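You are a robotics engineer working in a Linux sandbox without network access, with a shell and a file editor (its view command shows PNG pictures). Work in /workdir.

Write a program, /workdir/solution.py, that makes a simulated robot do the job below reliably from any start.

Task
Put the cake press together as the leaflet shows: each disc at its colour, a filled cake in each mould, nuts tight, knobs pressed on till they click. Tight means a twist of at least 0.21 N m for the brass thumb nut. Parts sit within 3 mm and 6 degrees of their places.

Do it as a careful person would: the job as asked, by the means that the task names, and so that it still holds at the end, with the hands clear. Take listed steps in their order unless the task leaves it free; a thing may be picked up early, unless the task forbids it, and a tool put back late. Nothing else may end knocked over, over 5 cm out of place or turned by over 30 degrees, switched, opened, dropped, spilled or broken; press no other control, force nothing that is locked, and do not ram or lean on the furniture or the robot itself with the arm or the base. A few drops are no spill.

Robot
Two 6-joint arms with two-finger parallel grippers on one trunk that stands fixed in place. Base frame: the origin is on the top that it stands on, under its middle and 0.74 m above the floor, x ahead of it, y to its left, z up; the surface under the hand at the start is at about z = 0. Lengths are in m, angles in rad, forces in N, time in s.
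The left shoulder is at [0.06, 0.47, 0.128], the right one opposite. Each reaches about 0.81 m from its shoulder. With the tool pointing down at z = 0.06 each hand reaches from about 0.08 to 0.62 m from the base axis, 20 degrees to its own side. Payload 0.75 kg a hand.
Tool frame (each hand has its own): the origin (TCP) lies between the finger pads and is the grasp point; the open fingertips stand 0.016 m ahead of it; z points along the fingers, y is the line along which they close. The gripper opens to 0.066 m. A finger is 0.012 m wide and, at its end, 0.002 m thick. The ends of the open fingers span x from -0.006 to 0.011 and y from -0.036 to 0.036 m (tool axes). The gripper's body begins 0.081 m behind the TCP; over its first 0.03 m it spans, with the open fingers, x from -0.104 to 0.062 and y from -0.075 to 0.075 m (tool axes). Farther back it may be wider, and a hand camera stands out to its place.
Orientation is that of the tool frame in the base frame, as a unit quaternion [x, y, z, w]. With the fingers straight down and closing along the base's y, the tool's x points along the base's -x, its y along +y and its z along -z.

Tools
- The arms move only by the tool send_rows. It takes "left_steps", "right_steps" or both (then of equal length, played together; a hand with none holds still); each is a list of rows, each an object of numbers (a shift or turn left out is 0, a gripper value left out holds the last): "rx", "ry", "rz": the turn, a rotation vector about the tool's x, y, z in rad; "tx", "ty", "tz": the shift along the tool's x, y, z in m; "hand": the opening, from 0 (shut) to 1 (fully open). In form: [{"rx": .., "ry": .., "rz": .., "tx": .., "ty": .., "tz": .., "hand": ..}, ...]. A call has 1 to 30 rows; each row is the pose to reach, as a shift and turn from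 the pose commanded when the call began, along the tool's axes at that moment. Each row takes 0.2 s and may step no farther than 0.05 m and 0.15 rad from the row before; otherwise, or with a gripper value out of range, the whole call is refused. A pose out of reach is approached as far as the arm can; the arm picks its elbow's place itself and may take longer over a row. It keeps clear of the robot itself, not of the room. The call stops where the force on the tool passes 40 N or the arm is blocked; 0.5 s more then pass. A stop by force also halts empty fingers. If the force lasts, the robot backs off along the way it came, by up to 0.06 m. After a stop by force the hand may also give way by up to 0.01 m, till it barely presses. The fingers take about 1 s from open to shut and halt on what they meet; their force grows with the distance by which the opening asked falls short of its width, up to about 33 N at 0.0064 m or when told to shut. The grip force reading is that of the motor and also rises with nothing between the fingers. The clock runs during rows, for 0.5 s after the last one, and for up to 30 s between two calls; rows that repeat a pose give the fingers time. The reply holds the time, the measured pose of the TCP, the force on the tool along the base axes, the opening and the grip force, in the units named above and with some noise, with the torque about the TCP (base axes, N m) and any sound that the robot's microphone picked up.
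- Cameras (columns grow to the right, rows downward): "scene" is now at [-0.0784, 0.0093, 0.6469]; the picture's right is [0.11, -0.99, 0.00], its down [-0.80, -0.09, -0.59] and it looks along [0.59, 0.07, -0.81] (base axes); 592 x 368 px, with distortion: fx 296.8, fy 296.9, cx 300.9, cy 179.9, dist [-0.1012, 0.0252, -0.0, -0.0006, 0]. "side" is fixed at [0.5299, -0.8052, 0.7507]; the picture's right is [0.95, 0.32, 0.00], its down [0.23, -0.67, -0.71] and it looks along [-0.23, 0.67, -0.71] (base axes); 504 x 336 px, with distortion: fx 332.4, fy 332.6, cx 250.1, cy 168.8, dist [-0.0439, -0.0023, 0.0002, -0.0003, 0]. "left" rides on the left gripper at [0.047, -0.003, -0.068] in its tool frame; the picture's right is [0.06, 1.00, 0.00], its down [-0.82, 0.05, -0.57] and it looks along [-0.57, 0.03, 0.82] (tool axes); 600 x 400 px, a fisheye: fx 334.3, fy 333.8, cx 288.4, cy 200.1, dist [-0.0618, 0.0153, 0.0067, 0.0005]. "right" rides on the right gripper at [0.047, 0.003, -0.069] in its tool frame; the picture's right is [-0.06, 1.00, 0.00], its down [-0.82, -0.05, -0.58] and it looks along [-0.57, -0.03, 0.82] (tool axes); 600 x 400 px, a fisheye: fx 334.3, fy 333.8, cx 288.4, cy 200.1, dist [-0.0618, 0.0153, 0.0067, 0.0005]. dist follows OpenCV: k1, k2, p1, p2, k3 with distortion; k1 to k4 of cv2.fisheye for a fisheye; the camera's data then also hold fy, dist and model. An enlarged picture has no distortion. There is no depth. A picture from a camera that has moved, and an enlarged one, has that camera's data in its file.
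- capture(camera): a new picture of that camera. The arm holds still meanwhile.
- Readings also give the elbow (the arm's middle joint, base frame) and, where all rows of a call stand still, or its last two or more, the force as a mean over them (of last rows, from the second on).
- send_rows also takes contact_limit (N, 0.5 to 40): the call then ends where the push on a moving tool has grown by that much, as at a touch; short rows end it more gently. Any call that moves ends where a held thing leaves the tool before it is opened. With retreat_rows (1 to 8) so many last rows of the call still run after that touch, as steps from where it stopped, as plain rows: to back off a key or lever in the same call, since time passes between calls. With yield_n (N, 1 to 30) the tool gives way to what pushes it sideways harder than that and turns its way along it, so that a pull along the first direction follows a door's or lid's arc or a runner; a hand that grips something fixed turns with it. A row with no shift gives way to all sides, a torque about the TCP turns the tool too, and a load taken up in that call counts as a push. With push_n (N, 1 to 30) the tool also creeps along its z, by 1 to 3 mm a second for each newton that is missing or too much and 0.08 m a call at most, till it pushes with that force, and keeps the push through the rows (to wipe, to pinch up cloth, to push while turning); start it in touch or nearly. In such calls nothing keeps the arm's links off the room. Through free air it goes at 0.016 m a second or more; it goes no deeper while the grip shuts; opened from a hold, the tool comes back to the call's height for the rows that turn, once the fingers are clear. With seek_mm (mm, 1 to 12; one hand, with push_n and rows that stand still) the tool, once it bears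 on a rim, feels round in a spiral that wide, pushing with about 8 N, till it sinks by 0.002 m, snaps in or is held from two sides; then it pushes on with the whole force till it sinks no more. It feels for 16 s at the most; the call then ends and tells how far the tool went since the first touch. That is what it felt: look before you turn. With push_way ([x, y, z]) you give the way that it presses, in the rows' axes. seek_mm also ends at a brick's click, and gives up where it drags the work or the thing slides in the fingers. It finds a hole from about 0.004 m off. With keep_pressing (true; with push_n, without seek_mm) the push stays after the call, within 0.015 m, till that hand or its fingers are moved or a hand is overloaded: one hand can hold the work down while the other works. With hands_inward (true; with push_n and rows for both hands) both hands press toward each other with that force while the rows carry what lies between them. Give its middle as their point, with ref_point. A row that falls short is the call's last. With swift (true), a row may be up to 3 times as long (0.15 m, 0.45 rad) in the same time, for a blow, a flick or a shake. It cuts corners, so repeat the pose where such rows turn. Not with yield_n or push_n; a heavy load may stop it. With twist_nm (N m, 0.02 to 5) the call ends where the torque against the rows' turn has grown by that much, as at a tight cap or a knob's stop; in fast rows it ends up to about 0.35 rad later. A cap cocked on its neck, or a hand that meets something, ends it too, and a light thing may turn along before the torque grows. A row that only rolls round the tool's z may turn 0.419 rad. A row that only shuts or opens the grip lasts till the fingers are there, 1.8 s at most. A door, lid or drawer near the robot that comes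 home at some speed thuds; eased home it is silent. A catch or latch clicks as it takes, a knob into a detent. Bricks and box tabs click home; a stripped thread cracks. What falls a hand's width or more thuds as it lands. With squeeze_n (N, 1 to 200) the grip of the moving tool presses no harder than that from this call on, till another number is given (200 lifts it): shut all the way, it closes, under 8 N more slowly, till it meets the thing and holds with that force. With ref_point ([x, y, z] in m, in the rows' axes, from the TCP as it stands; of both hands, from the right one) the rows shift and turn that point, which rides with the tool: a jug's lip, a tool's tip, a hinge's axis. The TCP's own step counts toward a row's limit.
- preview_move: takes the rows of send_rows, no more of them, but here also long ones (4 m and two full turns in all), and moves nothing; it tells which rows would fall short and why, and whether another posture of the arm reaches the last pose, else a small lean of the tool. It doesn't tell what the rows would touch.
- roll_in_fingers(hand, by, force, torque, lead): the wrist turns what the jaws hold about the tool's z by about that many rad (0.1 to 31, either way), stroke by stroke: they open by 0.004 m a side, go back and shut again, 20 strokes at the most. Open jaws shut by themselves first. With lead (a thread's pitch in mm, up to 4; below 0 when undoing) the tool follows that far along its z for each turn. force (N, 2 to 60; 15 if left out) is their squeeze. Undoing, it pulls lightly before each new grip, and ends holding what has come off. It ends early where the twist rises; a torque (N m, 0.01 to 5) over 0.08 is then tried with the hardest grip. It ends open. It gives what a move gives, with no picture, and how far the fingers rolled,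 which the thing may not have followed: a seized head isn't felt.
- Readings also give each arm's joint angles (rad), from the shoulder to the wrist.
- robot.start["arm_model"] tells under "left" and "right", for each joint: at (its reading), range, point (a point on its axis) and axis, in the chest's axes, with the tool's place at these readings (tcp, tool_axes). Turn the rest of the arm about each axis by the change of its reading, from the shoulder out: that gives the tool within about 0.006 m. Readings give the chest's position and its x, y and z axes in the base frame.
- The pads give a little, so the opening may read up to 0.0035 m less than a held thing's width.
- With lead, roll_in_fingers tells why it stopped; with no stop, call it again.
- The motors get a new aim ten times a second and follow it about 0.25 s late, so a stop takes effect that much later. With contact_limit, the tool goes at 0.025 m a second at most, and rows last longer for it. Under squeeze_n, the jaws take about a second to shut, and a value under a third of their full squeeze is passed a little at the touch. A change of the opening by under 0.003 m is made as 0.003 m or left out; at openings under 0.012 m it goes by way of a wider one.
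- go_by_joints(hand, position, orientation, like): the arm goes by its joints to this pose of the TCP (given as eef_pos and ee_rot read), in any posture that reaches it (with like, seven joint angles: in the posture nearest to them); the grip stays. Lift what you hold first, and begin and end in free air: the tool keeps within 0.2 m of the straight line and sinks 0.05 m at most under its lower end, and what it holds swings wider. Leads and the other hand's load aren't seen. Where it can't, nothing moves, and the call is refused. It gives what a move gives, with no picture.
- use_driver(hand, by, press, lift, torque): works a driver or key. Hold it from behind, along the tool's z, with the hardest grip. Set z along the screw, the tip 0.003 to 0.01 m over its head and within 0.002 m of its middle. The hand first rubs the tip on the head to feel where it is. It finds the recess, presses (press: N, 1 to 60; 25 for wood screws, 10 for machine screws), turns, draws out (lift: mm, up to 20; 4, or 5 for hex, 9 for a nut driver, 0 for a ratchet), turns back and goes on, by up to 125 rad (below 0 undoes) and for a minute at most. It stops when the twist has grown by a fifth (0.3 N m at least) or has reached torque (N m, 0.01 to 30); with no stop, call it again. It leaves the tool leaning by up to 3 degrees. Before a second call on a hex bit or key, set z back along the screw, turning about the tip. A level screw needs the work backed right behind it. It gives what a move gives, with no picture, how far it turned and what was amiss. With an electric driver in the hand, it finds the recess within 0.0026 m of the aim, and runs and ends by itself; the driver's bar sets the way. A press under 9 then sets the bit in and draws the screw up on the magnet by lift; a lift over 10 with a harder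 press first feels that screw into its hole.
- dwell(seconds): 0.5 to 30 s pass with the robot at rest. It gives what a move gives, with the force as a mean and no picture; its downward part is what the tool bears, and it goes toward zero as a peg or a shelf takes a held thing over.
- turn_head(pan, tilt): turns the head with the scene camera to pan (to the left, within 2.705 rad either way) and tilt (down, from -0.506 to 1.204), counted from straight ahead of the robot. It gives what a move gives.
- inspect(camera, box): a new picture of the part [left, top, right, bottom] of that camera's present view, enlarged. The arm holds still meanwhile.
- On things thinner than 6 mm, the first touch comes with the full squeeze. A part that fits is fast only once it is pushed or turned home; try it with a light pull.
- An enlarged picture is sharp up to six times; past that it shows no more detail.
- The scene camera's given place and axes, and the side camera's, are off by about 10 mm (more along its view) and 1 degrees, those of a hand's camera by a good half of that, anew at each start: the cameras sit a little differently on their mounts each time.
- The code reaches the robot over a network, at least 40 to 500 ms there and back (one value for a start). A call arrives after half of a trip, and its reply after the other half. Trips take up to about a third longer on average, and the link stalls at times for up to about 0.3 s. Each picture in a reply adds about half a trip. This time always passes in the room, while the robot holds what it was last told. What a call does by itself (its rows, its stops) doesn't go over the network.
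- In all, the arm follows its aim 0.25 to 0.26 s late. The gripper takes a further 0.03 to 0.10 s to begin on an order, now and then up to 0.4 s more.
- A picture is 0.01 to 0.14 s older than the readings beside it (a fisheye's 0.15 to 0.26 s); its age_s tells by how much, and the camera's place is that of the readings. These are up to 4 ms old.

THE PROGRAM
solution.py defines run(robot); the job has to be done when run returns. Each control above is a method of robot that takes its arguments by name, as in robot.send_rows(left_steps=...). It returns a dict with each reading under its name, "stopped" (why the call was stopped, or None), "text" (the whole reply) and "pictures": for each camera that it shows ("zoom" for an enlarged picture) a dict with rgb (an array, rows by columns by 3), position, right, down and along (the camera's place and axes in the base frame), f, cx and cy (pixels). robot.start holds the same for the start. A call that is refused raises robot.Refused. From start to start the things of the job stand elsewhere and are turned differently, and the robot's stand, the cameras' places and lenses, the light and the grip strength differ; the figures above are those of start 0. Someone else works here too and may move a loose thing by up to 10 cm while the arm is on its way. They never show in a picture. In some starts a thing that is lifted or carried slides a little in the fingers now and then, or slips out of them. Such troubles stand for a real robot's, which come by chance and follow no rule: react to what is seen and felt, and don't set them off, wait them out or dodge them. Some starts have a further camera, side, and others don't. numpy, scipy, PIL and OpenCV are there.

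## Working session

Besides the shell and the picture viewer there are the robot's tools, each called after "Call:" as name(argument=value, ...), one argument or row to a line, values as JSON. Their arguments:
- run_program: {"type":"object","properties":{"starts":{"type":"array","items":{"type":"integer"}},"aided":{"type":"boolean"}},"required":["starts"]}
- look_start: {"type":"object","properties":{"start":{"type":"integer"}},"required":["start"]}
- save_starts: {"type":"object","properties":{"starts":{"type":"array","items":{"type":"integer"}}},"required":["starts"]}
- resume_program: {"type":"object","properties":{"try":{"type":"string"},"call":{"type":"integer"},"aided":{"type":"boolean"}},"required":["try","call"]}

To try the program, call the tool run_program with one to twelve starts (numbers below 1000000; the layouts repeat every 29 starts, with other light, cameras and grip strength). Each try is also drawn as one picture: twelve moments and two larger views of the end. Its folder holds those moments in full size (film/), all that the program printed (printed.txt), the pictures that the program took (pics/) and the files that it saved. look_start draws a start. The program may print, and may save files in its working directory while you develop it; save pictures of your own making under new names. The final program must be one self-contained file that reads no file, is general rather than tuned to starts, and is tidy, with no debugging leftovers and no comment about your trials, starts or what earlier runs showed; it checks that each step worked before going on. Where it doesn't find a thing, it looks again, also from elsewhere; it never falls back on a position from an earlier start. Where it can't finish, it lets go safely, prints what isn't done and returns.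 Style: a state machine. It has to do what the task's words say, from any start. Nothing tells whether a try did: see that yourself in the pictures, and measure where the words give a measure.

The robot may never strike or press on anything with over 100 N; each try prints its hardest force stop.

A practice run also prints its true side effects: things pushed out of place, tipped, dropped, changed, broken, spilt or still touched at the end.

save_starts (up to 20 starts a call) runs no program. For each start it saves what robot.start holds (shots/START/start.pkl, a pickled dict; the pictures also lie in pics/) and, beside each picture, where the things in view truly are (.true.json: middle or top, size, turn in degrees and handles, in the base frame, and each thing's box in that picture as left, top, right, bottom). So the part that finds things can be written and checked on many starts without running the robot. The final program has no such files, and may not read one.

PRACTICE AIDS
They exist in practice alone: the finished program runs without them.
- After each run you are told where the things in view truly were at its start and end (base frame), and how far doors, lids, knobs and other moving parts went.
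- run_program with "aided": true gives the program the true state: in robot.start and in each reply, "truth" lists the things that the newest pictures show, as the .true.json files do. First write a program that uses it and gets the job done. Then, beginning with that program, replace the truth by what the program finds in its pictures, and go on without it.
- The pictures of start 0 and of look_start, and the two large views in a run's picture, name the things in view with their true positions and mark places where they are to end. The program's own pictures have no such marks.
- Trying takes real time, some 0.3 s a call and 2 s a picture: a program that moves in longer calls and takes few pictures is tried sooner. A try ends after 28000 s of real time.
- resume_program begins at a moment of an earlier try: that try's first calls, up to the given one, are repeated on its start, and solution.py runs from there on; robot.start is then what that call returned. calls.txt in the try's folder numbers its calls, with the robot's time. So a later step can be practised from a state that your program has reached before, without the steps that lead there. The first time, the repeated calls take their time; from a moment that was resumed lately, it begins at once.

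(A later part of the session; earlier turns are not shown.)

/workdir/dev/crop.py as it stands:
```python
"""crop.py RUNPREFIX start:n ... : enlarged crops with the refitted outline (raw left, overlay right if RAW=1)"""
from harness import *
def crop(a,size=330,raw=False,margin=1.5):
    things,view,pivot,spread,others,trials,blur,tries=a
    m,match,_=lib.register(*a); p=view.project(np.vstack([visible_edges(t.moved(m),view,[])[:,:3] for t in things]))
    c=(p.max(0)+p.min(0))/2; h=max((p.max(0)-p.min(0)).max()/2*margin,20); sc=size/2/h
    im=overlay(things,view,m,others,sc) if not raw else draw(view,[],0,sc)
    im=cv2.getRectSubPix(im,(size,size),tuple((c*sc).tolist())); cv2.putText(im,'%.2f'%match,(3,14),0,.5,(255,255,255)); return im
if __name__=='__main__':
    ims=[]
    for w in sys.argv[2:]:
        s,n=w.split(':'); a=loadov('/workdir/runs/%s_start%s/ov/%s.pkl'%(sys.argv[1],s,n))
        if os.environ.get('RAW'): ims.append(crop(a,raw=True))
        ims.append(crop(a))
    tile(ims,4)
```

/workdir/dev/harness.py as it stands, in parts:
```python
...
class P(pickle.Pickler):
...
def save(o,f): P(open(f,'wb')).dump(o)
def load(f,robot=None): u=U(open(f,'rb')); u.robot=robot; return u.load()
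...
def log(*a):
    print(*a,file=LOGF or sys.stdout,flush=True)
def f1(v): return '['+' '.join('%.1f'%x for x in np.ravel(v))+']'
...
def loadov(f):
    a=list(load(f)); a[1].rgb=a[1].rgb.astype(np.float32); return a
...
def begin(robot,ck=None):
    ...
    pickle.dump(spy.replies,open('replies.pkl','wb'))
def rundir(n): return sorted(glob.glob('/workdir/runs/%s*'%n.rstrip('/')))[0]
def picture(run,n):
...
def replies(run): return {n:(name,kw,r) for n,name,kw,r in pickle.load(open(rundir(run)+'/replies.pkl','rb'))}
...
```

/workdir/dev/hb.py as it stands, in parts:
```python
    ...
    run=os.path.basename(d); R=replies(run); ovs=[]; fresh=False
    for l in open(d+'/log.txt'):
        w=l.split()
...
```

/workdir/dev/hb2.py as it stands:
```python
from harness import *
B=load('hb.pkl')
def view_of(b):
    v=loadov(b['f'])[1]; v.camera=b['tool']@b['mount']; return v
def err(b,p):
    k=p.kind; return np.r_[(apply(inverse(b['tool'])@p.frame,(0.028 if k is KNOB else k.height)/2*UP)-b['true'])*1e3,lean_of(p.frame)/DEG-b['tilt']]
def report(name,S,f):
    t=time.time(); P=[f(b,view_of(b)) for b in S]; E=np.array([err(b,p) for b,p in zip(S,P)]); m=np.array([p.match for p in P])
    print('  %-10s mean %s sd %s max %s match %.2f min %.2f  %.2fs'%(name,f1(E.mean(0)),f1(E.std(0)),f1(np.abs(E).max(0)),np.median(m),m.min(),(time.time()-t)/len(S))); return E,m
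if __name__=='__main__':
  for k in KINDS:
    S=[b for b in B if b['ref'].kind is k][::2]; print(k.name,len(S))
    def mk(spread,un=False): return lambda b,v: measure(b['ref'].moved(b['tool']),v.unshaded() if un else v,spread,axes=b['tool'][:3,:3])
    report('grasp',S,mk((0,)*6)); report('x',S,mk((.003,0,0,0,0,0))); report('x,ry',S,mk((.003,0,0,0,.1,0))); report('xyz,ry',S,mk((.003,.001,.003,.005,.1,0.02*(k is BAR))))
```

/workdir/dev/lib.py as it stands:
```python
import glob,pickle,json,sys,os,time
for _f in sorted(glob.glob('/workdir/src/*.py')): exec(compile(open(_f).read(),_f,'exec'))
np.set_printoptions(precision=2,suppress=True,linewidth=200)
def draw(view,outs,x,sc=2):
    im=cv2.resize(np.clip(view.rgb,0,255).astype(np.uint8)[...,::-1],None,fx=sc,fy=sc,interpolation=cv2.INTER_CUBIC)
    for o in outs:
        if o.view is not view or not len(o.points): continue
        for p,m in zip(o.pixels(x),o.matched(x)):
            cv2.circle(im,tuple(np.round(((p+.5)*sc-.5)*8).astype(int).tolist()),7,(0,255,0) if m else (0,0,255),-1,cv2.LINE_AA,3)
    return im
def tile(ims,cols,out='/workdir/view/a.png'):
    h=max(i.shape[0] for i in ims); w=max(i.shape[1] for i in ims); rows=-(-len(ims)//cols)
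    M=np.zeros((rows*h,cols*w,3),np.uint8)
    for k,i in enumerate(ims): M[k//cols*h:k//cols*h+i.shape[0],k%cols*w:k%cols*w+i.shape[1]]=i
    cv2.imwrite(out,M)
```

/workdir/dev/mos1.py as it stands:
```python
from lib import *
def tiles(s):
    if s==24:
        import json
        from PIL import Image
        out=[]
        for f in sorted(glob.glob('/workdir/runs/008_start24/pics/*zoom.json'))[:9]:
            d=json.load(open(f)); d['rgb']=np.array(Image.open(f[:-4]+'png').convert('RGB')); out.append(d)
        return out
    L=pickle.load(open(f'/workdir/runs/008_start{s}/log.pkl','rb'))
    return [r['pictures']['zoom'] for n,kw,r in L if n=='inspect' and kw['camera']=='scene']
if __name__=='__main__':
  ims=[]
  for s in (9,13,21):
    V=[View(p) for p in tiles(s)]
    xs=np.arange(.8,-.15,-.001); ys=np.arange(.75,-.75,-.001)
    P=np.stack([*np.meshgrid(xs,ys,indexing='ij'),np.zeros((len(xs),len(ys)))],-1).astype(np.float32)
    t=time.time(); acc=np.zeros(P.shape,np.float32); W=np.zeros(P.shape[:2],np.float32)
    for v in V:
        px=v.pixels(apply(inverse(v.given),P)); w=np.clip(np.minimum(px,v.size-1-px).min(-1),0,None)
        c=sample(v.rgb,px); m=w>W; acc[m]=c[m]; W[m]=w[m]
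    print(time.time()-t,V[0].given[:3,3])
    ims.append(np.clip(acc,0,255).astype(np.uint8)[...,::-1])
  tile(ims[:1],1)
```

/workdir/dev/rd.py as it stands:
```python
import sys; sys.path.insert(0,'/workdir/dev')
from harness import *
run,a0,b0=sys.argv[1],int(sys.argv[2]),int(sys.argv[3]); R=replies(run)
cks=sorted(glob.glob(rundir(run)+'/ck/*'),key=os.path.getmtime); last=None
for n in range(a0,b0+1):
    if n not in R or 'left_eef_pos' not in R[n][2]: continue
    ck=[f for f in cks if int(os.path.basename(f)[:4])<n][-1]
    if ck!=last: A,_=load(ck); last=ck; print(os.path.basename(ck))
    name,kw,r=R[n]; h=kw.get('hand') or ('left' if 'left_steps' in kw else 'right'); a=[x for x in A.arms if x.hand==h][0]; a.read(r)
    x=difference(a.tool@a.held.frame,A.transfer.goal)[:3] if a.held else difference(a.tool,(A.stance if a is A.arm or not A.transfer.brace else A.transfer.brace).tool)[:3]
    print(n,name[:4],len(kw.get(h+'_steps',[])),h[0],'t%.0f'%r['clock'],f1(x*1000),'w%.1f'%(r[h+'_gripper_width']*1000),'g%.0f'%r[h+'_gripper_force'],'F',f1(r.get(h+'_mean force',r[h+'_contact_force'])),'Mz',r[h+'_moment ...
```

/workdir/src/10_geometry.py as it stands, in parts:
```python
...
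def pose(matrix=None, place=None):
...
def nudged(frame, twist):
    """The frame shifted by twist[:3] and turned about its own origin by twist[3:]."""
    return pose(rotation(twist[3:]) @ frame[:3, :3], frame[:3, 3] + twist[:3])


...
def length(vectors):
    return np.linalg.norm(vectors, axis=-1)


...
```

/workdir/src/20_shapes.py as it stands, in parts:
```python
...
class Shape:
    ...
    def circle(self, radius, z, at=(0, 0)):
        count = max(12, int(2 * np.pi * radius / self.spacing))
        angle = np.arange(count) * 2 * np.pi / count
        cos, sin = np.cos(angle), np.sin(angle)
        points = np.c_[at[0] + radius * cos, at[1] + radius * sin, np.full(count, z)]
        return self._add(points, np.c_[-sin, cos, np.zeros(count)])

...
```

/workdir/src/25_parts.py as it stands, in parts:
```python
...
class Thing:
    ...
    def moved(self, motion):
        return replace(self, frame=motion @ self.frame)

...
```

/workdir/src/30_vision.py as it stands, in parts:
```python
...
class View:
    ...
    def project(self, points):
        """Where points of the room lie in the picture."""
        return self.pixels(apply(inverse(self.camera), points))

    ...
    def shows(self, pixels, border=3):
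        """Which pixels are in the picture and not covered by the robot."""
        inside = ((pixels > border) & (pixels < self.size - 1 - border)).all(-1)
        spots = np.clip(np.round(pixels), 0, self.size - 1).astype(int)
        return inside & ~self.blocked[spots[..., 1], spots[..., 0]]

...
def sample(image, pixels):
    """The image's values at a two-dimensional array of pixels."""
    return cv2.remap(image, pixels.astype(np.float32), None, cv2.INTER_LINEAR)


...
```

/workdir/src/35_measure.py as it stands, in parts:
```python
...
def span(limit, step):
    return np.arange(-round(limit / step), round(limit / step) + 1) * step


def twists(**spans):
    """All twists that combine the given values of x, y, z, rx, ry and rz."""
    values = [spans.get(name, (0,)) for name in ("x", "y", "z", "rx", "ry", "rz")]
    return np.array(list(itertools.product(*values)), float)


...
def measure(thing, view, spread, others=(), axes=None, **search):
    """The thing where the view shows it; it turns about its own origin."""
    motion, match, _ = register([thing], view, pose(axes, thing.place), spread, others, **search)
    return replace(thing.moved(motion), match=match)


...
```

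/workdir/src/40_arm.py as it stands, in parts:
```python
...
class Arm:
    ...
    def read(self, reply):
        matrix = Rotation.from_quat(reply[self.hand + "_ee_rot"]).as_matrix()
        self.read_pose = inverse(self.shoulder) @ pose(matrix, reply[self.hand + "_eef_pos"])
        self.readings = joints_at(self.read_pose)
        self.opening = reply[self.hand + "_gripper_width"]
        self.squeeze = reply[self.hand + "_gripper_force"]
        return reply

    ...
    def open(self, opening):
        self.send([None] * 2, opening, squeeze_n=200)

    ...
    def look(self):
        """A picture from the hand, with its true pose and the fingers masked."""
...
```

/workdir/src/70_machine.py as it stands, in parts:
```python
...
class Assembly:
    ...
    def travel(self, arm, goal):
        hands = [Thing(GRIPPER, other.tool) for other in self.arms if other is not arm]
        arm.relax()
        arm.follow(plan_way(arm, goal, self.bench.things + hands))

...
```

```bash
cd /workdir/dev && cat > hb3.py <<'E'
from hb2 import *
def held(part,v,axes,gain=0.1):
    k=part.kind; yaw=0.02*(k is BAR)
    steady=measure(part,v,(.003,.001*(k is BAR),0,0,0,yaw),axes=axes)
    spread=(.005,.0005,.005,.005,.1*(k is not NUT),yaw)
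    c=[measure(part,v,spread,axes=axes),measure(part,v,spread,axes=axes,trials=twists(x=span(.005,.0005),z=span(.008,.001)+.006),tries=3)]
    best=steady
    for p in c:
        if p.match>best.match+gain: best=p
    return best
for k in KINDS:
    S=[b for b in B if b['ref'].kind is k][::3]; print(k.name,len(S))
    for nm,tw in(('none',(0,0,0,0,0,0)),('z3',(0,0,-.003,0,0,0)),('x2z8',(.002,0,-.008,0,0,0))):
        report(nm,S,lambda b,v:held(b['ref'].moved(b['tool']@nudged(np.eye(4),np.array(tw))),v,b['tool'][:3,:3]))
E
python hb3.py
```

```text
disc 40
  none       mean [-0.3 -0.3 0.7 0.0] sd [0.4 0.5 0.5 0.3] max [1.4 1.2 1.6 0.9] match 0.86 min 0.69  0.08s
  z3         mean [-0.2 -0.3 0.5 -0.1] sd [0.4 0.5 0.5 0.7] max [1.4 1.1 1.4 1.4] match 0.88 min 0.74  0.08s
  x2z8       mean [-0.2 -0.3 0.5 -0.1] sd [0.4 0.5 0.5 0.7] max [1.4 1.1 1.4 1.4] match 0.87 min 0.74  0.09s
mould 44
  none       mean [-0.1 -0.2 0.3 0.2] sd [0.4 0.6 0.5 0.3] max [1.3 1.4 1.2 0.8] match 0.77 min 0.62  0.10s
  z3         mean [-0.1 -0.2 0.3 0.2] sd [0.4 0.6 0.5 0.4] max [1.2 1.4 1.2 0.9] match 0.80 min 0.57  0.11s
  x2z8       mean [-0.1 -0.2 0.3 0.2] sd [0.4 0.6 0.6 0.4] max [1.2 1.4 1.2 0.9] match 0.81 min 0.58  0.09s
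cake 36
  none       mean [0.9 0.6 -2.3 1.0] sd [1.0 0.6 1.4 1.8] max [2.7 1.8 4.5 5.2] match 0.81 min 0.61  0.08s
  z3         mean [1.2 0.6 -3.2 0.9] sd [1.0 0.6 0.9 2.2] max [2.7 1.8 5.1 5.9] match 0.79 min 0.63  0.07s
  x2z8       mean [1.2 0.7 -3.7 2.3] sd [1.0 0.6 1.3 2.8] max [3.1 1.9 7.5 7.6] match 0.83 min 0.68  0.08s
plunger 30
  none       mean [-0.2 0.4 0.6 0.2] sd [0.6 0.5 0.5 0.2] max [2.0 1.2 1.7 1.3] match 0.76 min 0.62  0.09s
  z3         mean [-0.7 0.4 0.7 1.3] sd [1.2 0.6 1.0 0.7] max [4.5 1.4 2.7 2.7] match 0.78 min 0.65  0.08s
  x2z8       mean [0.2 0.4 0.7 1.5] sd [1.4 0.6 0.9 1.3] max [4.4 1.3 2.7 6.5] match 0.78 min 0.67  0.09s
bar 9
  none       mean [-0.7 0.0 -0.2 0.3] sd [0.6 0.2 0.4 0.1] max [1.7 0.4 0.8 0.4] match 0.95 min 0.91  0.08s
  z3         mean [-0.7 0.0 -0.2 0.3] sd [0.5 0.2 0.4 0.1] max [1.7 0.3 0.7 0.5] match 0.94 min 0.91  0.08s
  x2z8       mean [-0.7 0.0 -0.3 0.3] sd [0.5 0.2 0.4 0.1] max [1.7 0.4 0.7 0.5] match 0.95 min 0.91  0.08s
nut 20
  none       mean [-0.2 -0.0 0.1 -0.0] sd [0.3 0.0 0.3 0.0] max [0.9 0.0 1.4 0.0] match 0.62 min 0.44  0.07s
  z3         mean [-0.2 -0.0 -0.0 -0.0] sd [0.3 0.1 0.7 0.0] max [0.7 0.2 1.2 0.0] match 0.61 min 0.43  0.07s
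  x2z8       mean [-0.1 0.0 -0.2 -0.0] sd [0.3 0.1 0.6 0.0] max [0.6 0.2 1.2 0.0] match 0.62 min 0.44  0.07s
knob 40
  none       mean [-0.2 -0.1 -0.4 0.1] sd [0.7 0.3 0.6 1.0] max [2.2 0.8 2.0 5.3] match 0.68 min 0.44  0.07s
  z3         mean [-0.0 -0.1 -0.6 0.2] sd [0.6 0.3 0.7 0.9] max [1.4 0.7 3.2 3.7] match 0.69 min 0.51  0.07s
  x2z8       mean [0.1 -0.1 -0.7 0.3] sd [0.6 0.3 0.8 1.1] max [1.5 0.7 3.6 4.5] match 0.70 min 0.50  0.07s
```

```bash
cd /workdir/dev && cat oct1.py | head -20; python - <<'E'
from lib import *
import glob,json
out=[]
for s in range(29):
    T={}
    for f in glob.glob('/workdir/shots/%d/**/*.true.json'%s,recursive=True):
        d=json.load(open(f)); 
        for t in (d['things'] if isinstance(d,dict) else d): T[t['name'],tuple(t['centre'])]=t
    b=[t for (n,c),t in T.items() if 'bar' in n]
    out.append('%d:%s%s n%d'%(s,[(t['centre'][:2],t.get('yaw',t.get('turn'))) for t in b],'S'*len(glob.glob('/workdir/shots/%d/**/*side.png'%s,recursive=True)),len(T)))
print(*out,sep='  '); print(b[0])
E
```

```text
from mos1 import *
SH={'disc':DISC,'mould':MOULD,'plunger':PLUNGER,'bar':BAR,'knob':KNOB}
def truth(s):
    T={}
    for f in glob.glob(f'/workdir/shots/{s%29}/pics/*.true.json'):
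        for t in json.load(open(f))['things']: T[t['name'],tuple(t['centre'])]=t
    return list(T.values())
if __name__=='__main__':
  ims=[];res={}
  for s in (9,13,21,24):
    V=[View(p) for p in tiles(s)]; G=V[4].given
    cor=lambda x:nudged(G,x[:6])@inverse(G)
    outs=[]
    for v in V:
        P=[];Tn=[]
        for t in truth(s):
            k=t['name'].split()[-1]
            if k not in SH: continue
            F=upright(*t['centre'][:2],0,(t['yaw']+90)*DEG); p,tn=SH[k].outline(apply(inverse(F),G[:3,3])); P.append(apply(F,p)); Tn.append(tn@F[:3,:3].T)
        P=np.vstack(P);Tn=np.vstack(Tn); m=v.shows(v.project(P),20)
0:[([0.208, -0.035], -90.0)]S n16  1:[([0.208, 0.03], -90.0)]S n16  2:[([0.127, 0.039], -73.0)]S n16  3:[([0.208, 0.027], -90.0)]S n16  4:[([0.188, -0.047], 86.0)]S n16  5:[([0.196, -0.035], -92.0)]S n16  6:[([0.139, -0.041], 101.0)]S n16  7:[([0.125, 0.063], -100.0)]S n16  8:[([0.145, -0.099], -96.0)]S n16  9:[([0.425, 0.011], -78.0)]S n16  10:[([0.196, 0.084], -92.0)]S n16  11:[([0.158, -0.035], -90.0)]S n16  12:[([0.11, -0.01], 95.0)]S n16  13:[([0.155, -0.002], 100.0)]S n16  14:[([0.208, 0.065], -90.0)]S n16  15:[([0.14, -0.006], -99.0)]S n16  16:[([0.152, -0.075], -94.0)]S n16  17:[([0.207, -0.028], -90.0)]S n16  18:[([0.123, -0.009], -96.0)]S n16  19:[([0.097, 0.05], -84.0)]S n16  20:[([0.422, -0.037], -89.0)]S n16  21:[([0.148, -0.06], -70.0)]S n16  22:[([0.195, -0.044], -86.0)]S n16  23:[([0.377, -0.025], -99.0)]S n16  24:[([0.208, 0.065], -90.0)]S n16  25:[([0.21, 0.059], -89.0)]S n16  26:[([0.137, -0.016], -97.0)]S n16  27:[([0.185, -0.004], -105.0)]S n16  28:[([0.109, 0.053], 94.0)]S n16
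{'name': 'guide bar', 'centre': [0.109, 0.053, 0.006], 'size': [0.31, 0.032, 0.012], 'yaw': 94.0, 'tilt': 0, 'foot_top_z': [0.0, 0.012]}
```

```bash
cd /workdir/dev && cat > pole.py <<'E'
from harness import *
ims=[];c=[]
for s in (12,28,18,7,2,8):
    for n in list(range(1,15))+list(range(140,290,3)):
        f='/workdir/runs/030_start%d/ov/%d.pkl'%(s,n)
        if not os.path.exists(f): continue
        v=loadov(f)[1]; P=np.array([(0,0,0.02),(0,0,.1)]); p=v.project(P)
        if v.shows(p,25).all(): c.append((length(v.camera[:3,3]-P[1]),s,n,f1(v.camera[:3,3]*1e3)))
print(*sorted(c)[:40],sep='\n')
E
python pole.py | cut -c1-6,22-200 | sed 's/np.fl[0-9]*)//' | paste - - | head -20
```

```text
(, 7, 266, '[89.3 -134.4 92.6]')	(, 8, 13, '[158.9 92.2 289.8]')
(, 18, 209, '[277.1 -7.6 269.2]')	(, 18, 212, '[277.2 -7.9 269.3]')
(, 18, 206, '[279.8 -4.7 267.0]')	(, 18, 221, '[276.7 19.6 278.5]')
(, 8, 4, '[330.4 -178.5 342.4]')	(, 8, 8, '[287.2 398.7 316.1]')
```

```bash
cd /workdir/dev && cat > wrapper.py <<'E'
import sys; sys.path.insert(0,'/workdir/dev')
from harness import *
def run(robot):
    ck=open('/workdir/dev/resume.txt').read().split()
    A,spy=begin(robot,glob.glob(rundir(ck[0])+'/ck/%s*'%ck[1])[0] if ck and robot.start.get('clock',1)>0 else None)
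    exec(open('/workdir/dev/script.py').read(),dict(globals(),A=A,spy=spy))
E
cp wrapper.py ../solution.py; rm until.txt; echo "030_start12 0067_CHOOSE" > resume.txt
cat > script.py <<'E'
V=[]
for arm in A.arms:
    A.use(arm)
    for x,y,z,pitch in ((-.0,.17,.17,0.3),(.12,.13,.19,0.3),(0.03,.14,.22,.7),(.15,.06,.2,0.)):
        place=np.array([x,y*arm.side,z]); turn=Rotation.from_euler("ZYX",(np.arctan2(-place[1],-place[0]),-pitch,0))
        try: A.travel(arm,pose(turn.as_matrix()@DOWNWARD,place)); V.append(arm.look())
        except Exception as e: print(e)
save(V,'V.pkl')
E
```

```text
(no output)
```

Call:
resume_program(
  try="030_start12",
  call=67,
)

```text
start 12: the program ran to its end; ended at 230 s after 29 calls; force stops 0; side effects: none; picture: runs/031_start12/film.png
truly, at the start (base frame, m): red pattern disc middle [0.319, 0.232, 0.007], turned 154.0 degrees; tall ring mould middle [0.252, 0.396, 0.025], turned -87.0 degrees; filled cake middle [0.266, -0.371, 0.017], turned -89.0 degrees; plunger middle [0.341, -0.241, 0.057], turned -159.0 degrees; yellow pattern disc middle [0.359, 0.123, 0.007], turned -142.0 degrees; tall ring mould middle [0.344, 0.319, 0.025], turned -95.0 degrees; filled cake middle [0.341, -0.37, 0.017], turned -19.0 degrees; plunger middle [0.402, -0.145, 0.057], turned 132.0 degrees; green pattern disc middle [0.153, 0.225, 0.007], turned 96.0 degrees; tall ring mould middle [0.372, 0.437, 0.025], turned -125.0 degrees; filled cake middle [0.416, -0.369, 0.017], turned 51.0 degrees; plunger middle [0.386, 0.021, 0.057], turned -157.0 degrees; guide bar middle [0.11, -0.01, 0.006], turned 95.0 degrees; black knob middle [-0.037, 0.095, 0.014], turned -31.0 degrees; black knob middle [0.107, 0.335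, 0.014], turned 102.0 degrees; black knob middle [0.178, 0.379, 0.014], turned 52.0 degrees
truly, at the end (base frame, m): red pattern disc middle [0.319, 0.232, 0.007], turned 154.0 degrees; tall ring mould middle [0.252, 0.396, 0.025], turned -87.0 degrees; filled cake middle [0.266, -0.371, 0.017], turned -89.0 degrees; plunger middle [0.341, -0.241, 0.057], turned -159.0 degrees; yellow pattern disc middle [0.359, 0.123, 0.007], turned -142.0 degrees; tall ring mould middle [0.344, 0.319, 0.025], turned -95.0 degrees; filled cake middle [0.341, -0.37, 0.017], turned -19.0 degrees; plunger middle [0.402, -0.145, 0.057], turned 132.0 degrees; green pattern disc middle [0.153, 0.225, 0.007], turned 96.0 degrees; tall ring mould middle [0.372, 0.437, 0.025], turned -125.0 degrees; filled cake middle [0.416, -0.369, 0.017], turned 51.0 degrees; plunger middle [0.386, 0.021, 0.057], turned -157.0 degrees; guide bar middle [0.11, -0.01, 0.006], turned 95.0 degrees; black knob middle [-0.037, 0.095, 0.014], turned -31.0 degrees; black knob middle [0.107, 0.335, 0.014], turned 102.0 degrees; black knob middle [0.178, 0.379, 0.014], turned 52.0 degrees
```

```bash
cd /workdir/dev && cat > pole.py <<'E'
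from harness import *
V=load('/workdir/runs/031_start12/V.pkl'); ims=[]
for v in V:
    im=draw(v,[],0,1)
    for z in range(0,201,20):
        for x,c in((0,(0,255,0)),(40,(0,0,255))):
            p=v.project(np.array([x,0,z])*MM); cv2.circle(im,tuple(np.int32(p).tolist()),2 if z%100 else 4,c,-1)
    cv2.putText(im,f1(v.camera[:3,3]*1e3),(5,15),0,.5,(0,255,255)); ims.append(im)
tile([ims[i] for i in(0,1,2,4,5,7)],3)
E
python pole.py
```

```text
(no output)
```

View /workdir/view/a.png

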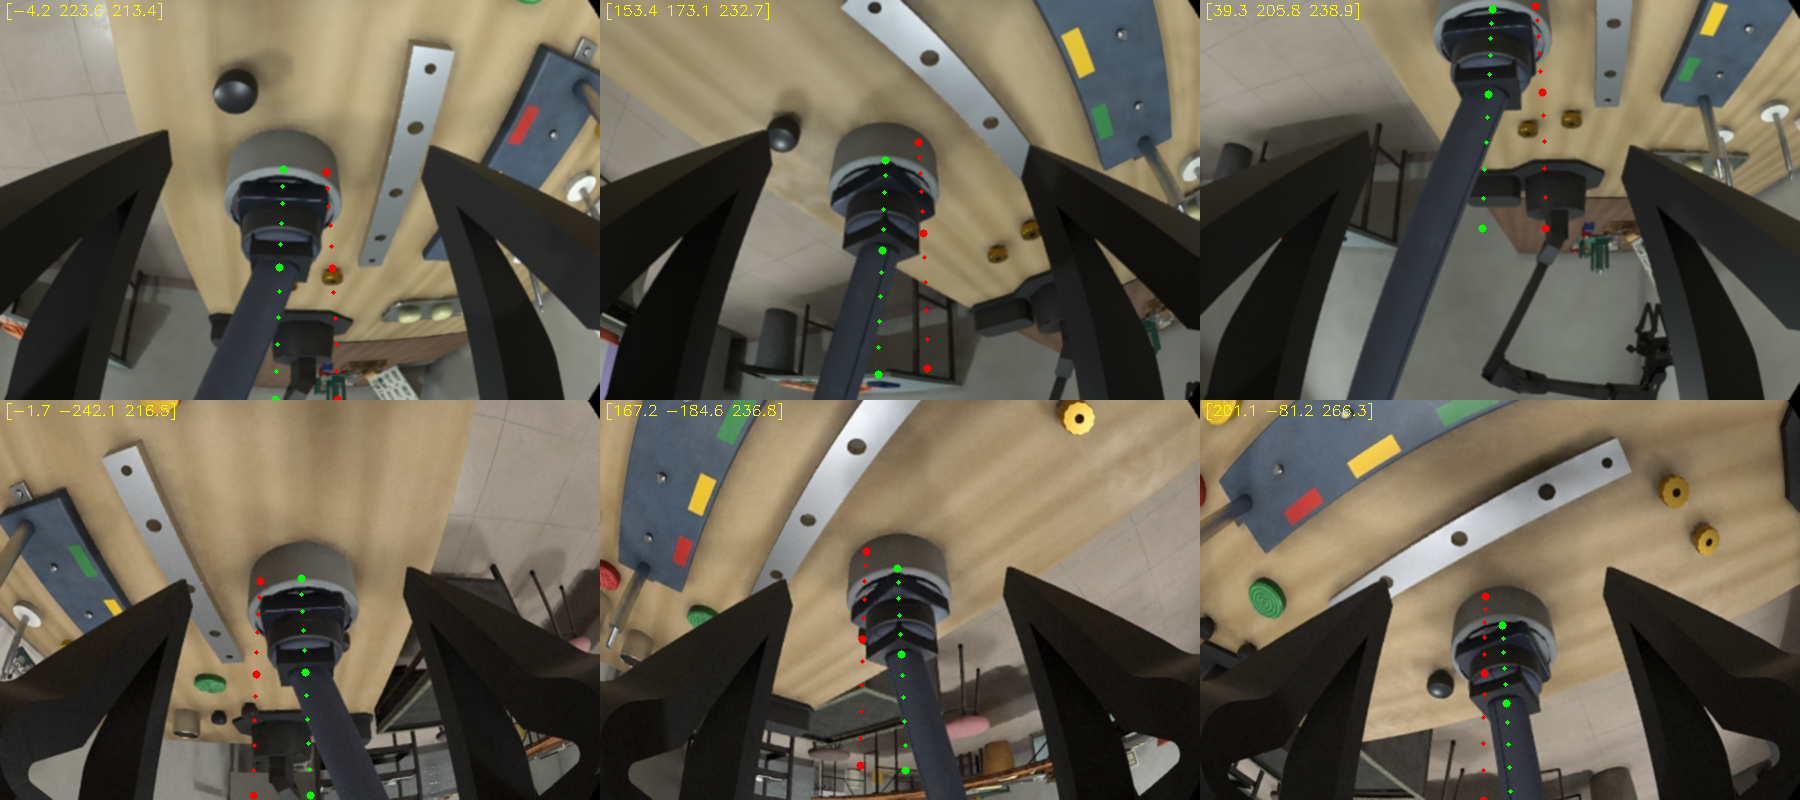

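```bash
cd /workdir/dev && cat > pole.py <<'E'
from harness import *
V=load('/workdir/runs/031_start12/V.pkl'); ims=[]
xs,zs=np.arange(-90,70,.4),np.arange(220,-10,-.4)
for i,y in((0,0),(0,20),(4,-12)):
    X,Z=np.meshgrid(xs,zs); im=np.clip((sample(V[i].rgb,V[i].project(np.dstack([X,0*X+y,Z])*MM))/255)**.55*255,0,255).astype(np.uint8)[...,::-1].copy()
    for x in range(-80,70,20):
        for z in range(0,220,20): cv2.circle(im,(int((x+90)/.4),int((220-z)/.4)),3 if x==0 and z%100==0 else 1,(0,0,255),-1)
    ims.append(im)
tile(ims,3)
E
python pole.py
```

```text
(no output)
```

View /workdir/view/a.png

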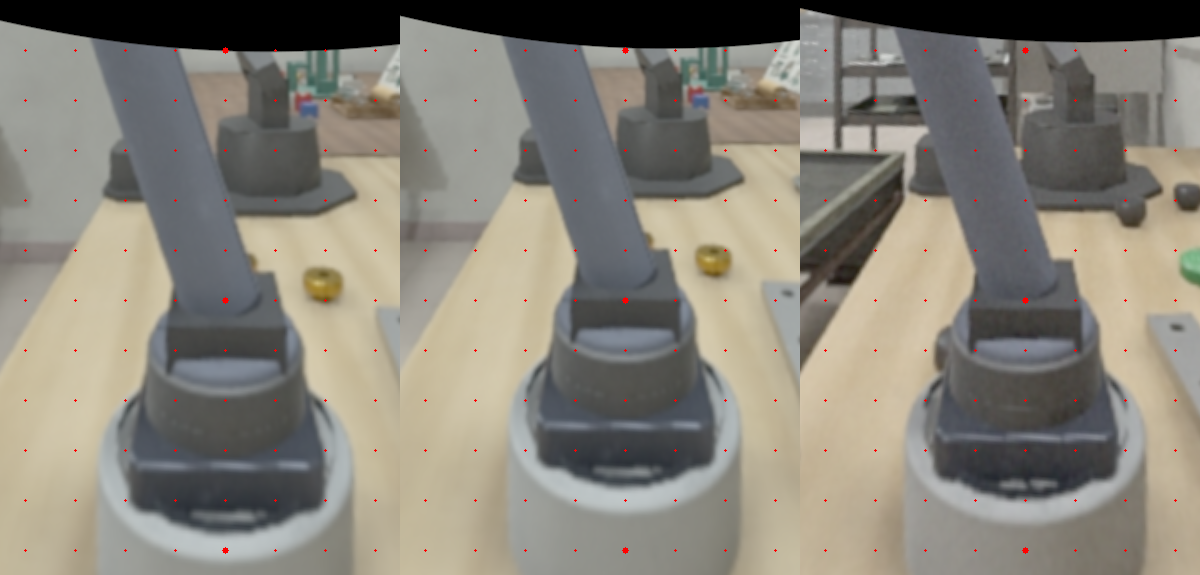

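```bash
cd /workdir/dev
python rd.py 030_start8 926 949 | cut -c1-80; python rd.py 030_start8 1133 1146 | cut -c1-80; python sum.py 030_start7 | grep -A4 "cake 0" | sed 's/ tilt 0.0//g; s/ tilt 0//g' | cut -c1-400
```

```text
0921_BRACE_ROD.pkl
926 send 20 r t1633 [-41.7 -0.8 14.3] w29.7 g0 F [1.2 -1.0 -3.1] Mz 0.12 roll 2.
928 send 8 r t1636 [-15.9 -1.2 17.1] w29.7 g0 F [-1.2 -2.4 1.3] Mz 0.05 roll 2.4
929 send 7 r t1638 [-0.9 -0.6 1.2] w29.7 g0 F [-0.4 4.6 -1.3] Mz -0.2 roll 2.49
930 send 3 r t1639 [-1.4 -0.5 -2.7] w29.7 g0 F [-1.6 3.8 3.9] Mz -0.24 roll 2.49
931 send 3 r t1640 [-1.3 -0.6 -4.6] w29.4 g0 F [-1.1 0.6 8.5] Mz 0.01 roll 2.49
932 send 3 r t1641 [-1.4 -0.6 -4.6] w29.4 g0 F [-1.2 -1.0 10.4] Mz 0.0 roll 2.49
933 send 4 r t1643 [-1.2 -0.4 -4.5] w10.8 g28 F [-0.5 -1.8 10.1] Mz 0.0 roll 2.5
0933_PRESS.pkl
934 send 2 l t1644 [0.1 -1.3 35.0] w12.6 g0 F [1.1 -2.9 0.3] Mz 0.09 roll -2.38
935 send 8 l t1646 [0.5 0.4 21.1] w12.6 g0 F [7.1 -12.9 6.0] Mz -0.07 roll -2.36
936 send 3 l t1648 [0.2 0.3 24.0] w12.6 g0 F [7.0 -11.8 5.4] Mz -0.11 roll -2.37
937 send 4 l t1649 [0.6 0.4 20.6] w12.6 g0 F [12.3 -24.0 13.1] Mz -0.06 roll -2.
938 send 6 l t1651 [0.9 0.6 20.5] w12.6 g0 F [11.3 -19.3 13.9] Mz -0.09 roll -2.
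939 send 3 l t1652 [0.3 1.1 20.0] w12.6 g0 F [4.4 -8.3 13.8] Mz 0.08 roll -2.36
940 send 3 l t1653 [0.2 1.9 19.9] w12.6 g0 F [0.5 -0.6 11.7] Mz 0.12 roll -2.36
941 send 3 l t1654 [0.6 3.4 19.3] w12.6 g0 F [-4.7 11.1 6.9] Mz 0.14 roll -2.36
942 send 3 l t1656 [1.3 4.0 18.7] w12.6 g0 F [1.6 -2.4 16.2] Mz 0.0 roll -2.35
943 send 3 l t1657 [1.8 4.9 17.9] w12.6 g0 F [0.3 0.5 16.4] Mz 0.14 roll -2.36
944 send 3 l t1658 [1.9 5.5 17.7] w12.6 g0 F [3.1 -4.4 20.5] Mz 0.2 roll -2.35
945 send 3 l t1659 [1.9 5.4 17.7] w12.6 g0 F [9.2 -16.4 28.7] Mz 0.21 roll -2.35
946 send 3 l t1660 [1.8 6.3 19.1] w12.9 g0 F [1.8 -2.5 3.8] Mz -0.05 roll -2.35
947 go_b 0 l t1661 [1.8 6.2 19.6] w12.9 g0 F [-1.2 4.1 -1.5] Mz -0.02 roll -2.35
0947_RECOVER.pkl
948 go_b 0 r t1662 [-0.9 0.4 -4.4] w10.8 g28 F [0.9 1.9 -2.6] Mz -0.11 roll 2.49
949 send 2 r t1663 [-0.9 0.2 -4.3] w29.7 g0 F [-0.1 1.2 -3.0] Mz -0.06 roll 2.49
1120_BRACE_ROD.pkl
1133 send 4 r t2011 [-0.3 -1.6 -4.7] w10.6 g28 F [0.1 -1.3 10.7] Mz 0.05 roll 2.
1133_PRESS.pkl
1134 send 2 l t2012 [-0.0 -0.5 37.9] w12.6 g0 F [-8.4 17.5 -9.3] Mz 0.07 roll 0.
1135 send 7 l t2014 [-0.3 -2.8 21.1] w12.6 g0 F [-2.9 6.9 -2.6] Mz 0.12 roll 0.7
1136 send 5 l t2016 [-0.1 -2.9 24.3] w12.6 g0 F [-2.3 5.0 -3.6] Mz 0.04 roll 0.7
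1137 send 4 l t2017 [-0.2 -2.2 21.5] w12.6 g0 F [-1.6 3.0 -3.4] Mz -0.08 roll 0.
1138 send 6 l t2019 [0.5 -3.7 21.3] w12.6 g0 F [4.6 -8.6 6.0] Mz 0.06 roll 0.77
1139 send 3 l t2020 [0.1 -2.8 20.7] w12.6 g0 F [-9.9 19.3 -0.5] Mz 0.13 roll 0.7
1140 send 3 l t2021 [0.3 -2.9 20.7] w12.6 g0 F [4.0 -9.0 16.6] Mz 0.04 roll 0.76
1141 send 3 l t2023 [0.7 -2.2 19.0] w12.6 g0 F [9.3 -17.6 24.3] Mz -0.07 roll 0.
1142 send 8 l t2025 [1.3 -3.8 28.7] w12.6 g0 F [12.7 -22.1 8.5] Mz -0.11 roll 0.
1143 go_b 0 r t2026 [-0.1 -0.7 -4.8] w10.3 g28 F [0.8 0.9 -1.6] Mz -0.08 roll 2.
1144 send 2 r t2027 [-0.0 -0.8 -4.6] w30.4 g0 F [0.3 0.6 -1.4] Mz 0.18 roll 2.50
1145 send 20 r t2031 [-41.0 -200.9 14.7] w30.4 g0 F [-1.1 -2.5 1.5] Mz -0.08 rol
1146 go_b 0 r t2032 [-41.0 -200.8 14.6] w30.4 g0 F [-0.4 0.2 -4.6] Mz 0.05 roll 
#236 cake 0 r l10 c1.2: #250LEFT
   !! GRASP: the fingers missed the cake SURVEY#252 SEARCH#263
#263 cake 0 r l10 c1.9: #274LEFT w=41.2
   !! ALIGN: the right hand does not get where it should t=521 [0.6 0.6 -0.0] TRUE [1.4 0.4 -0.2]
#297 cake 0 r l20 c3.0: #311LEFT w=42.5 t=568 [0.0 -0.5 0.0] TRUE [0.6 -0.0 0.0]
#328 cake 1 r l0 c0.0: #341LEFT w=41.8
   !! CARRY: the cake has slipped out of the fingers SURVEY#346 SEARCH#357
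#357 cake 1 r l10 c1.2: #368LEFT w=41.8
   !! CARRY: the cake has slipped out of the fingers SURVEY#373 SEARCH#384
```

```bash
cd /workdir/dev && cat > ct.py <<'E'
"""true offsets of seated parts of a kind over time"""
from harness import *
for d in sorted(glob.glob('/workdir/runs/%s*'%sys.argv[1])):
    run=os.path.basename(d); R=replies(run); cks=sorted(glob.glob(d+'/ck/*'),key=os.path.getmtime)
    A,_=load(cks[-1]); P=A.bench.plate.place; P=np.array([round(P[0]/.05)*.05,round((P[1]-.015)/.05)*.05+.015])
    jobs=[(int(l.split()[1][1:]),''.join(l.split()[4:6])) for l in open(d+'/log.txt') if l.startswith('CHOOSE')]
    for i,y in enumerate(STATIONS):
        last=None; out=[]
        for n in sorted(R):
            T=R[n][2].get('truth')
            if not T or R[n][0] not in('capture','inspect'): continue
            for t in (T['things'] if isinstance(T,dict) else T):
                e=np.round((np.array(t['centre'][:2])-P-(0,y*MM))*1e3)
                if 'cake' in t['name'] and length(e)<9 and t['centre'][2]<.045:
                    job=[j for k,j in jobs if k<n][-1]
                    if job.startswith('cake%d'%i): out=[]; last=None
                    if last is None or length(e-last)>1.5: out.append('%s/%s#%d(%d,%d)'%(job,[os.path.basename(f)[5:9] for f in cks if int(os.path.basename(f)[:4])<n][-1],n,*e)); last=e
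                    end=e
        if len(out)>1 or out and length(end)>2.5: print(run,i,*out,'end',end)
E
python ct.py 030
```

```text
030_start12 1 cake1/VERI#448(0,-3) end [ 0. -3.]
030_start14 1 cake1/VERI#334(-1,2) knob1/VERI#839(1,0) end [1. 0.]
030_start16 1 cake1/VERI#368(0,-2) plunger1/VERI#464(1,0) end [ 1. -1.]
030_start18 2 cake2/VERI#360(0,-1) bar0/VERI#462(0,-3) end [ 0. -3.]
030_start2 1 cake1/SURV#457(-3,2) end [-3.  2.]
030_start7 0 cake0/VERI#328(0,0) knob0/ALIG#1026(0,-2) end [ 1. -3.]
030_start8 1 cake1/VERI#376(1,0) knob1/VERI#1014(1,-2) end [ 1. -2.]
```

```bash
cd /workdir/dev && grep -h -B1 "VERIFY" ../runs/030_*/log.txt | grep -A1 cake_in | grep VERIFY | python -c "
import sys,re,numpy as np
E=[]
for l in sys.stdin:
    a,b=[np.array(x.split(),float) for x in re.findall(r'\[(.*?)\]',l)]; E.append(np.r_[a[:2],b-(.7,0,0),float(l.split()[-1])])
E=np.array(E); d=E[:,:2]-E[:,2:4]; print(len(E),np.median(np.abs(d),0))
np.set_printoptions(precision=1,suppress=True); print(E[(np.hypot(*d.T)>1.3)|(E[:,5]>0)])
"; grep -B1 "VERIFY #44[0-9]" ../runs/030_start12/log.txt; grep -B1 "VERIFY #3[0-9][0-9]" ../runs/030_start2/log.txt;  grep -B1 "VERIFY #27[0-9]" ../runs/030_start18/log.txt; python sum.py 030_start18 | grep "plunger 2\|bar 0\|cake 2"
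```

```text
58 [0.35 0.4 ]
[[ 1.9  0.4  1.9  2.   0.   0. ]
 [ 0.5 -2.9  1.  -2.  10.  42. ]
 [ 1.6  1.6 -4.   0.9  0.   0. ]
 [ 2.8 -1.8  2.  -1.2 10.  40. ]]
    ov124 cake_in cake m=0.78 [0.3 -2.5 -0.0 0.0 -0.0 -0.0]
  VERIFY #447 t=819 cpu=0.1 part-goal [0.3 -2.5 -0.0] tilt 0.0 TRUE [0.6 -2.9 0.0] tilt 0
    ov108 cake_in cake m=0.62 [2.7 1.1 0.0 -0.0 0.0 -0.0]
  VERIFY #385 t=648 cpu=0.1 part-goal [1.6 1.6 0.0] tilt 0.0 TRUE [-3.3 0.9 0.0] tilt 0
    ov87 cake_in cake m=0.45 [0.9 -3.9 -0.0 0.0 0.0 -0.0]
  VERIFY #272 t=481 cpu=0.1 part-goal [0.5 -2.9 -0.0] tilt 0.0 TRUE [1.7 -2.0 10.0] tilt 42
#325 cake 2 r l0 c0.0: #336LEFT w=40.3 t=596 [2.4 -1.3 0.0] tilt 0.0 TRUE [2.7 -2.0 0.0] tilt 0 CENTRE_CAKE#348 t=614 [0.3 0.0 0.0] tilt 0.0 TRUE [0.7 -1.0 0.0] tilt 0
#414 plunger 2 r l0 c0.1: w=10.7 t=742 [0.1 2.4 -2.4] tilt 0.5 TRUE [0.7 2.0 0.0] tilt 0
#437 bar 0 r l0 c10.1: w=31.8 ov152:plat0.00 ov154:plat0.00 t=781 [0.6 -0.7 -0.3] tilt 0.2 TRUE [1.7 -1.0 0.0] tilt 0
```

```bash
cd /workdir/dev && python sum.py 030 | grep -o "TRUE \[[^]]*\] tilt [0-9]* \(CENTRE\|LEVEL\).*" | sed 's/#[0-9]* t=[0-9]* \[[^]]*\] tilt 0.0//g; s/TRUE //g; s/ tilt 0//g; s/ 0.0\]/]/g; s/_CAKE//g'; RAW=1 python crop.py 030 2:108 18:87
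```

```text
[1.6 -2.9] LEVEL [1.6 -2.9] CENTRE [0.6 -2.9] CENTRE [0.6 -2.9]
[-2.5 1.9] CENTRE [-0.5 0.9]
[-2.6 -2.1] LEVEL [-2.6 -2.1] CENTRE [0.4 -2.1] CENTRE [-0.6 -1.1]
[1.7 -2.0 10.0] tilt 42 CENTRE [-1.3 -0.0]
[3.7 -0.0] CENTRE [1.7 -0.0]
[2.7 -2.0] CENTRE [0.7 -1.0]
[1.8 0.9] CENTRE [1.8 -0.1]
[2.5 -0.2] CENTRE [1.5 0.8]
[-3.5 1.8] LEVEL [-3.5 1.8] CENTRE [-0.5 -0.2]
[-2.3 -3.0] LEVEL [-2.3 -3.0] CENTRE [0.7 -2.0] CENTRE [-1.3 -1.0]
[-0.3 -2.1] CENTRE [-0.3 -2.1] CENTRE [-0.3 -2.1] CENTRE [0.7 -0.1]
[3.6 0.9] CENTRE [1.6 0.9]
[1.6 -2.1] CENTRE [1.6 -1.1]
[2.5 -1.1] CENTRE [1.5 -1.1]
[3.6 1.0] LEVEL [3.6 1.0] CENTRE [1.6 1.0]
[2.7 -1.2 10.0] tilt 40 LEVEL [-0.3 2.8] CENTRE [0.7 0.8]
[2.6 -2.2] CENTRE [1.6 -0.2]
```

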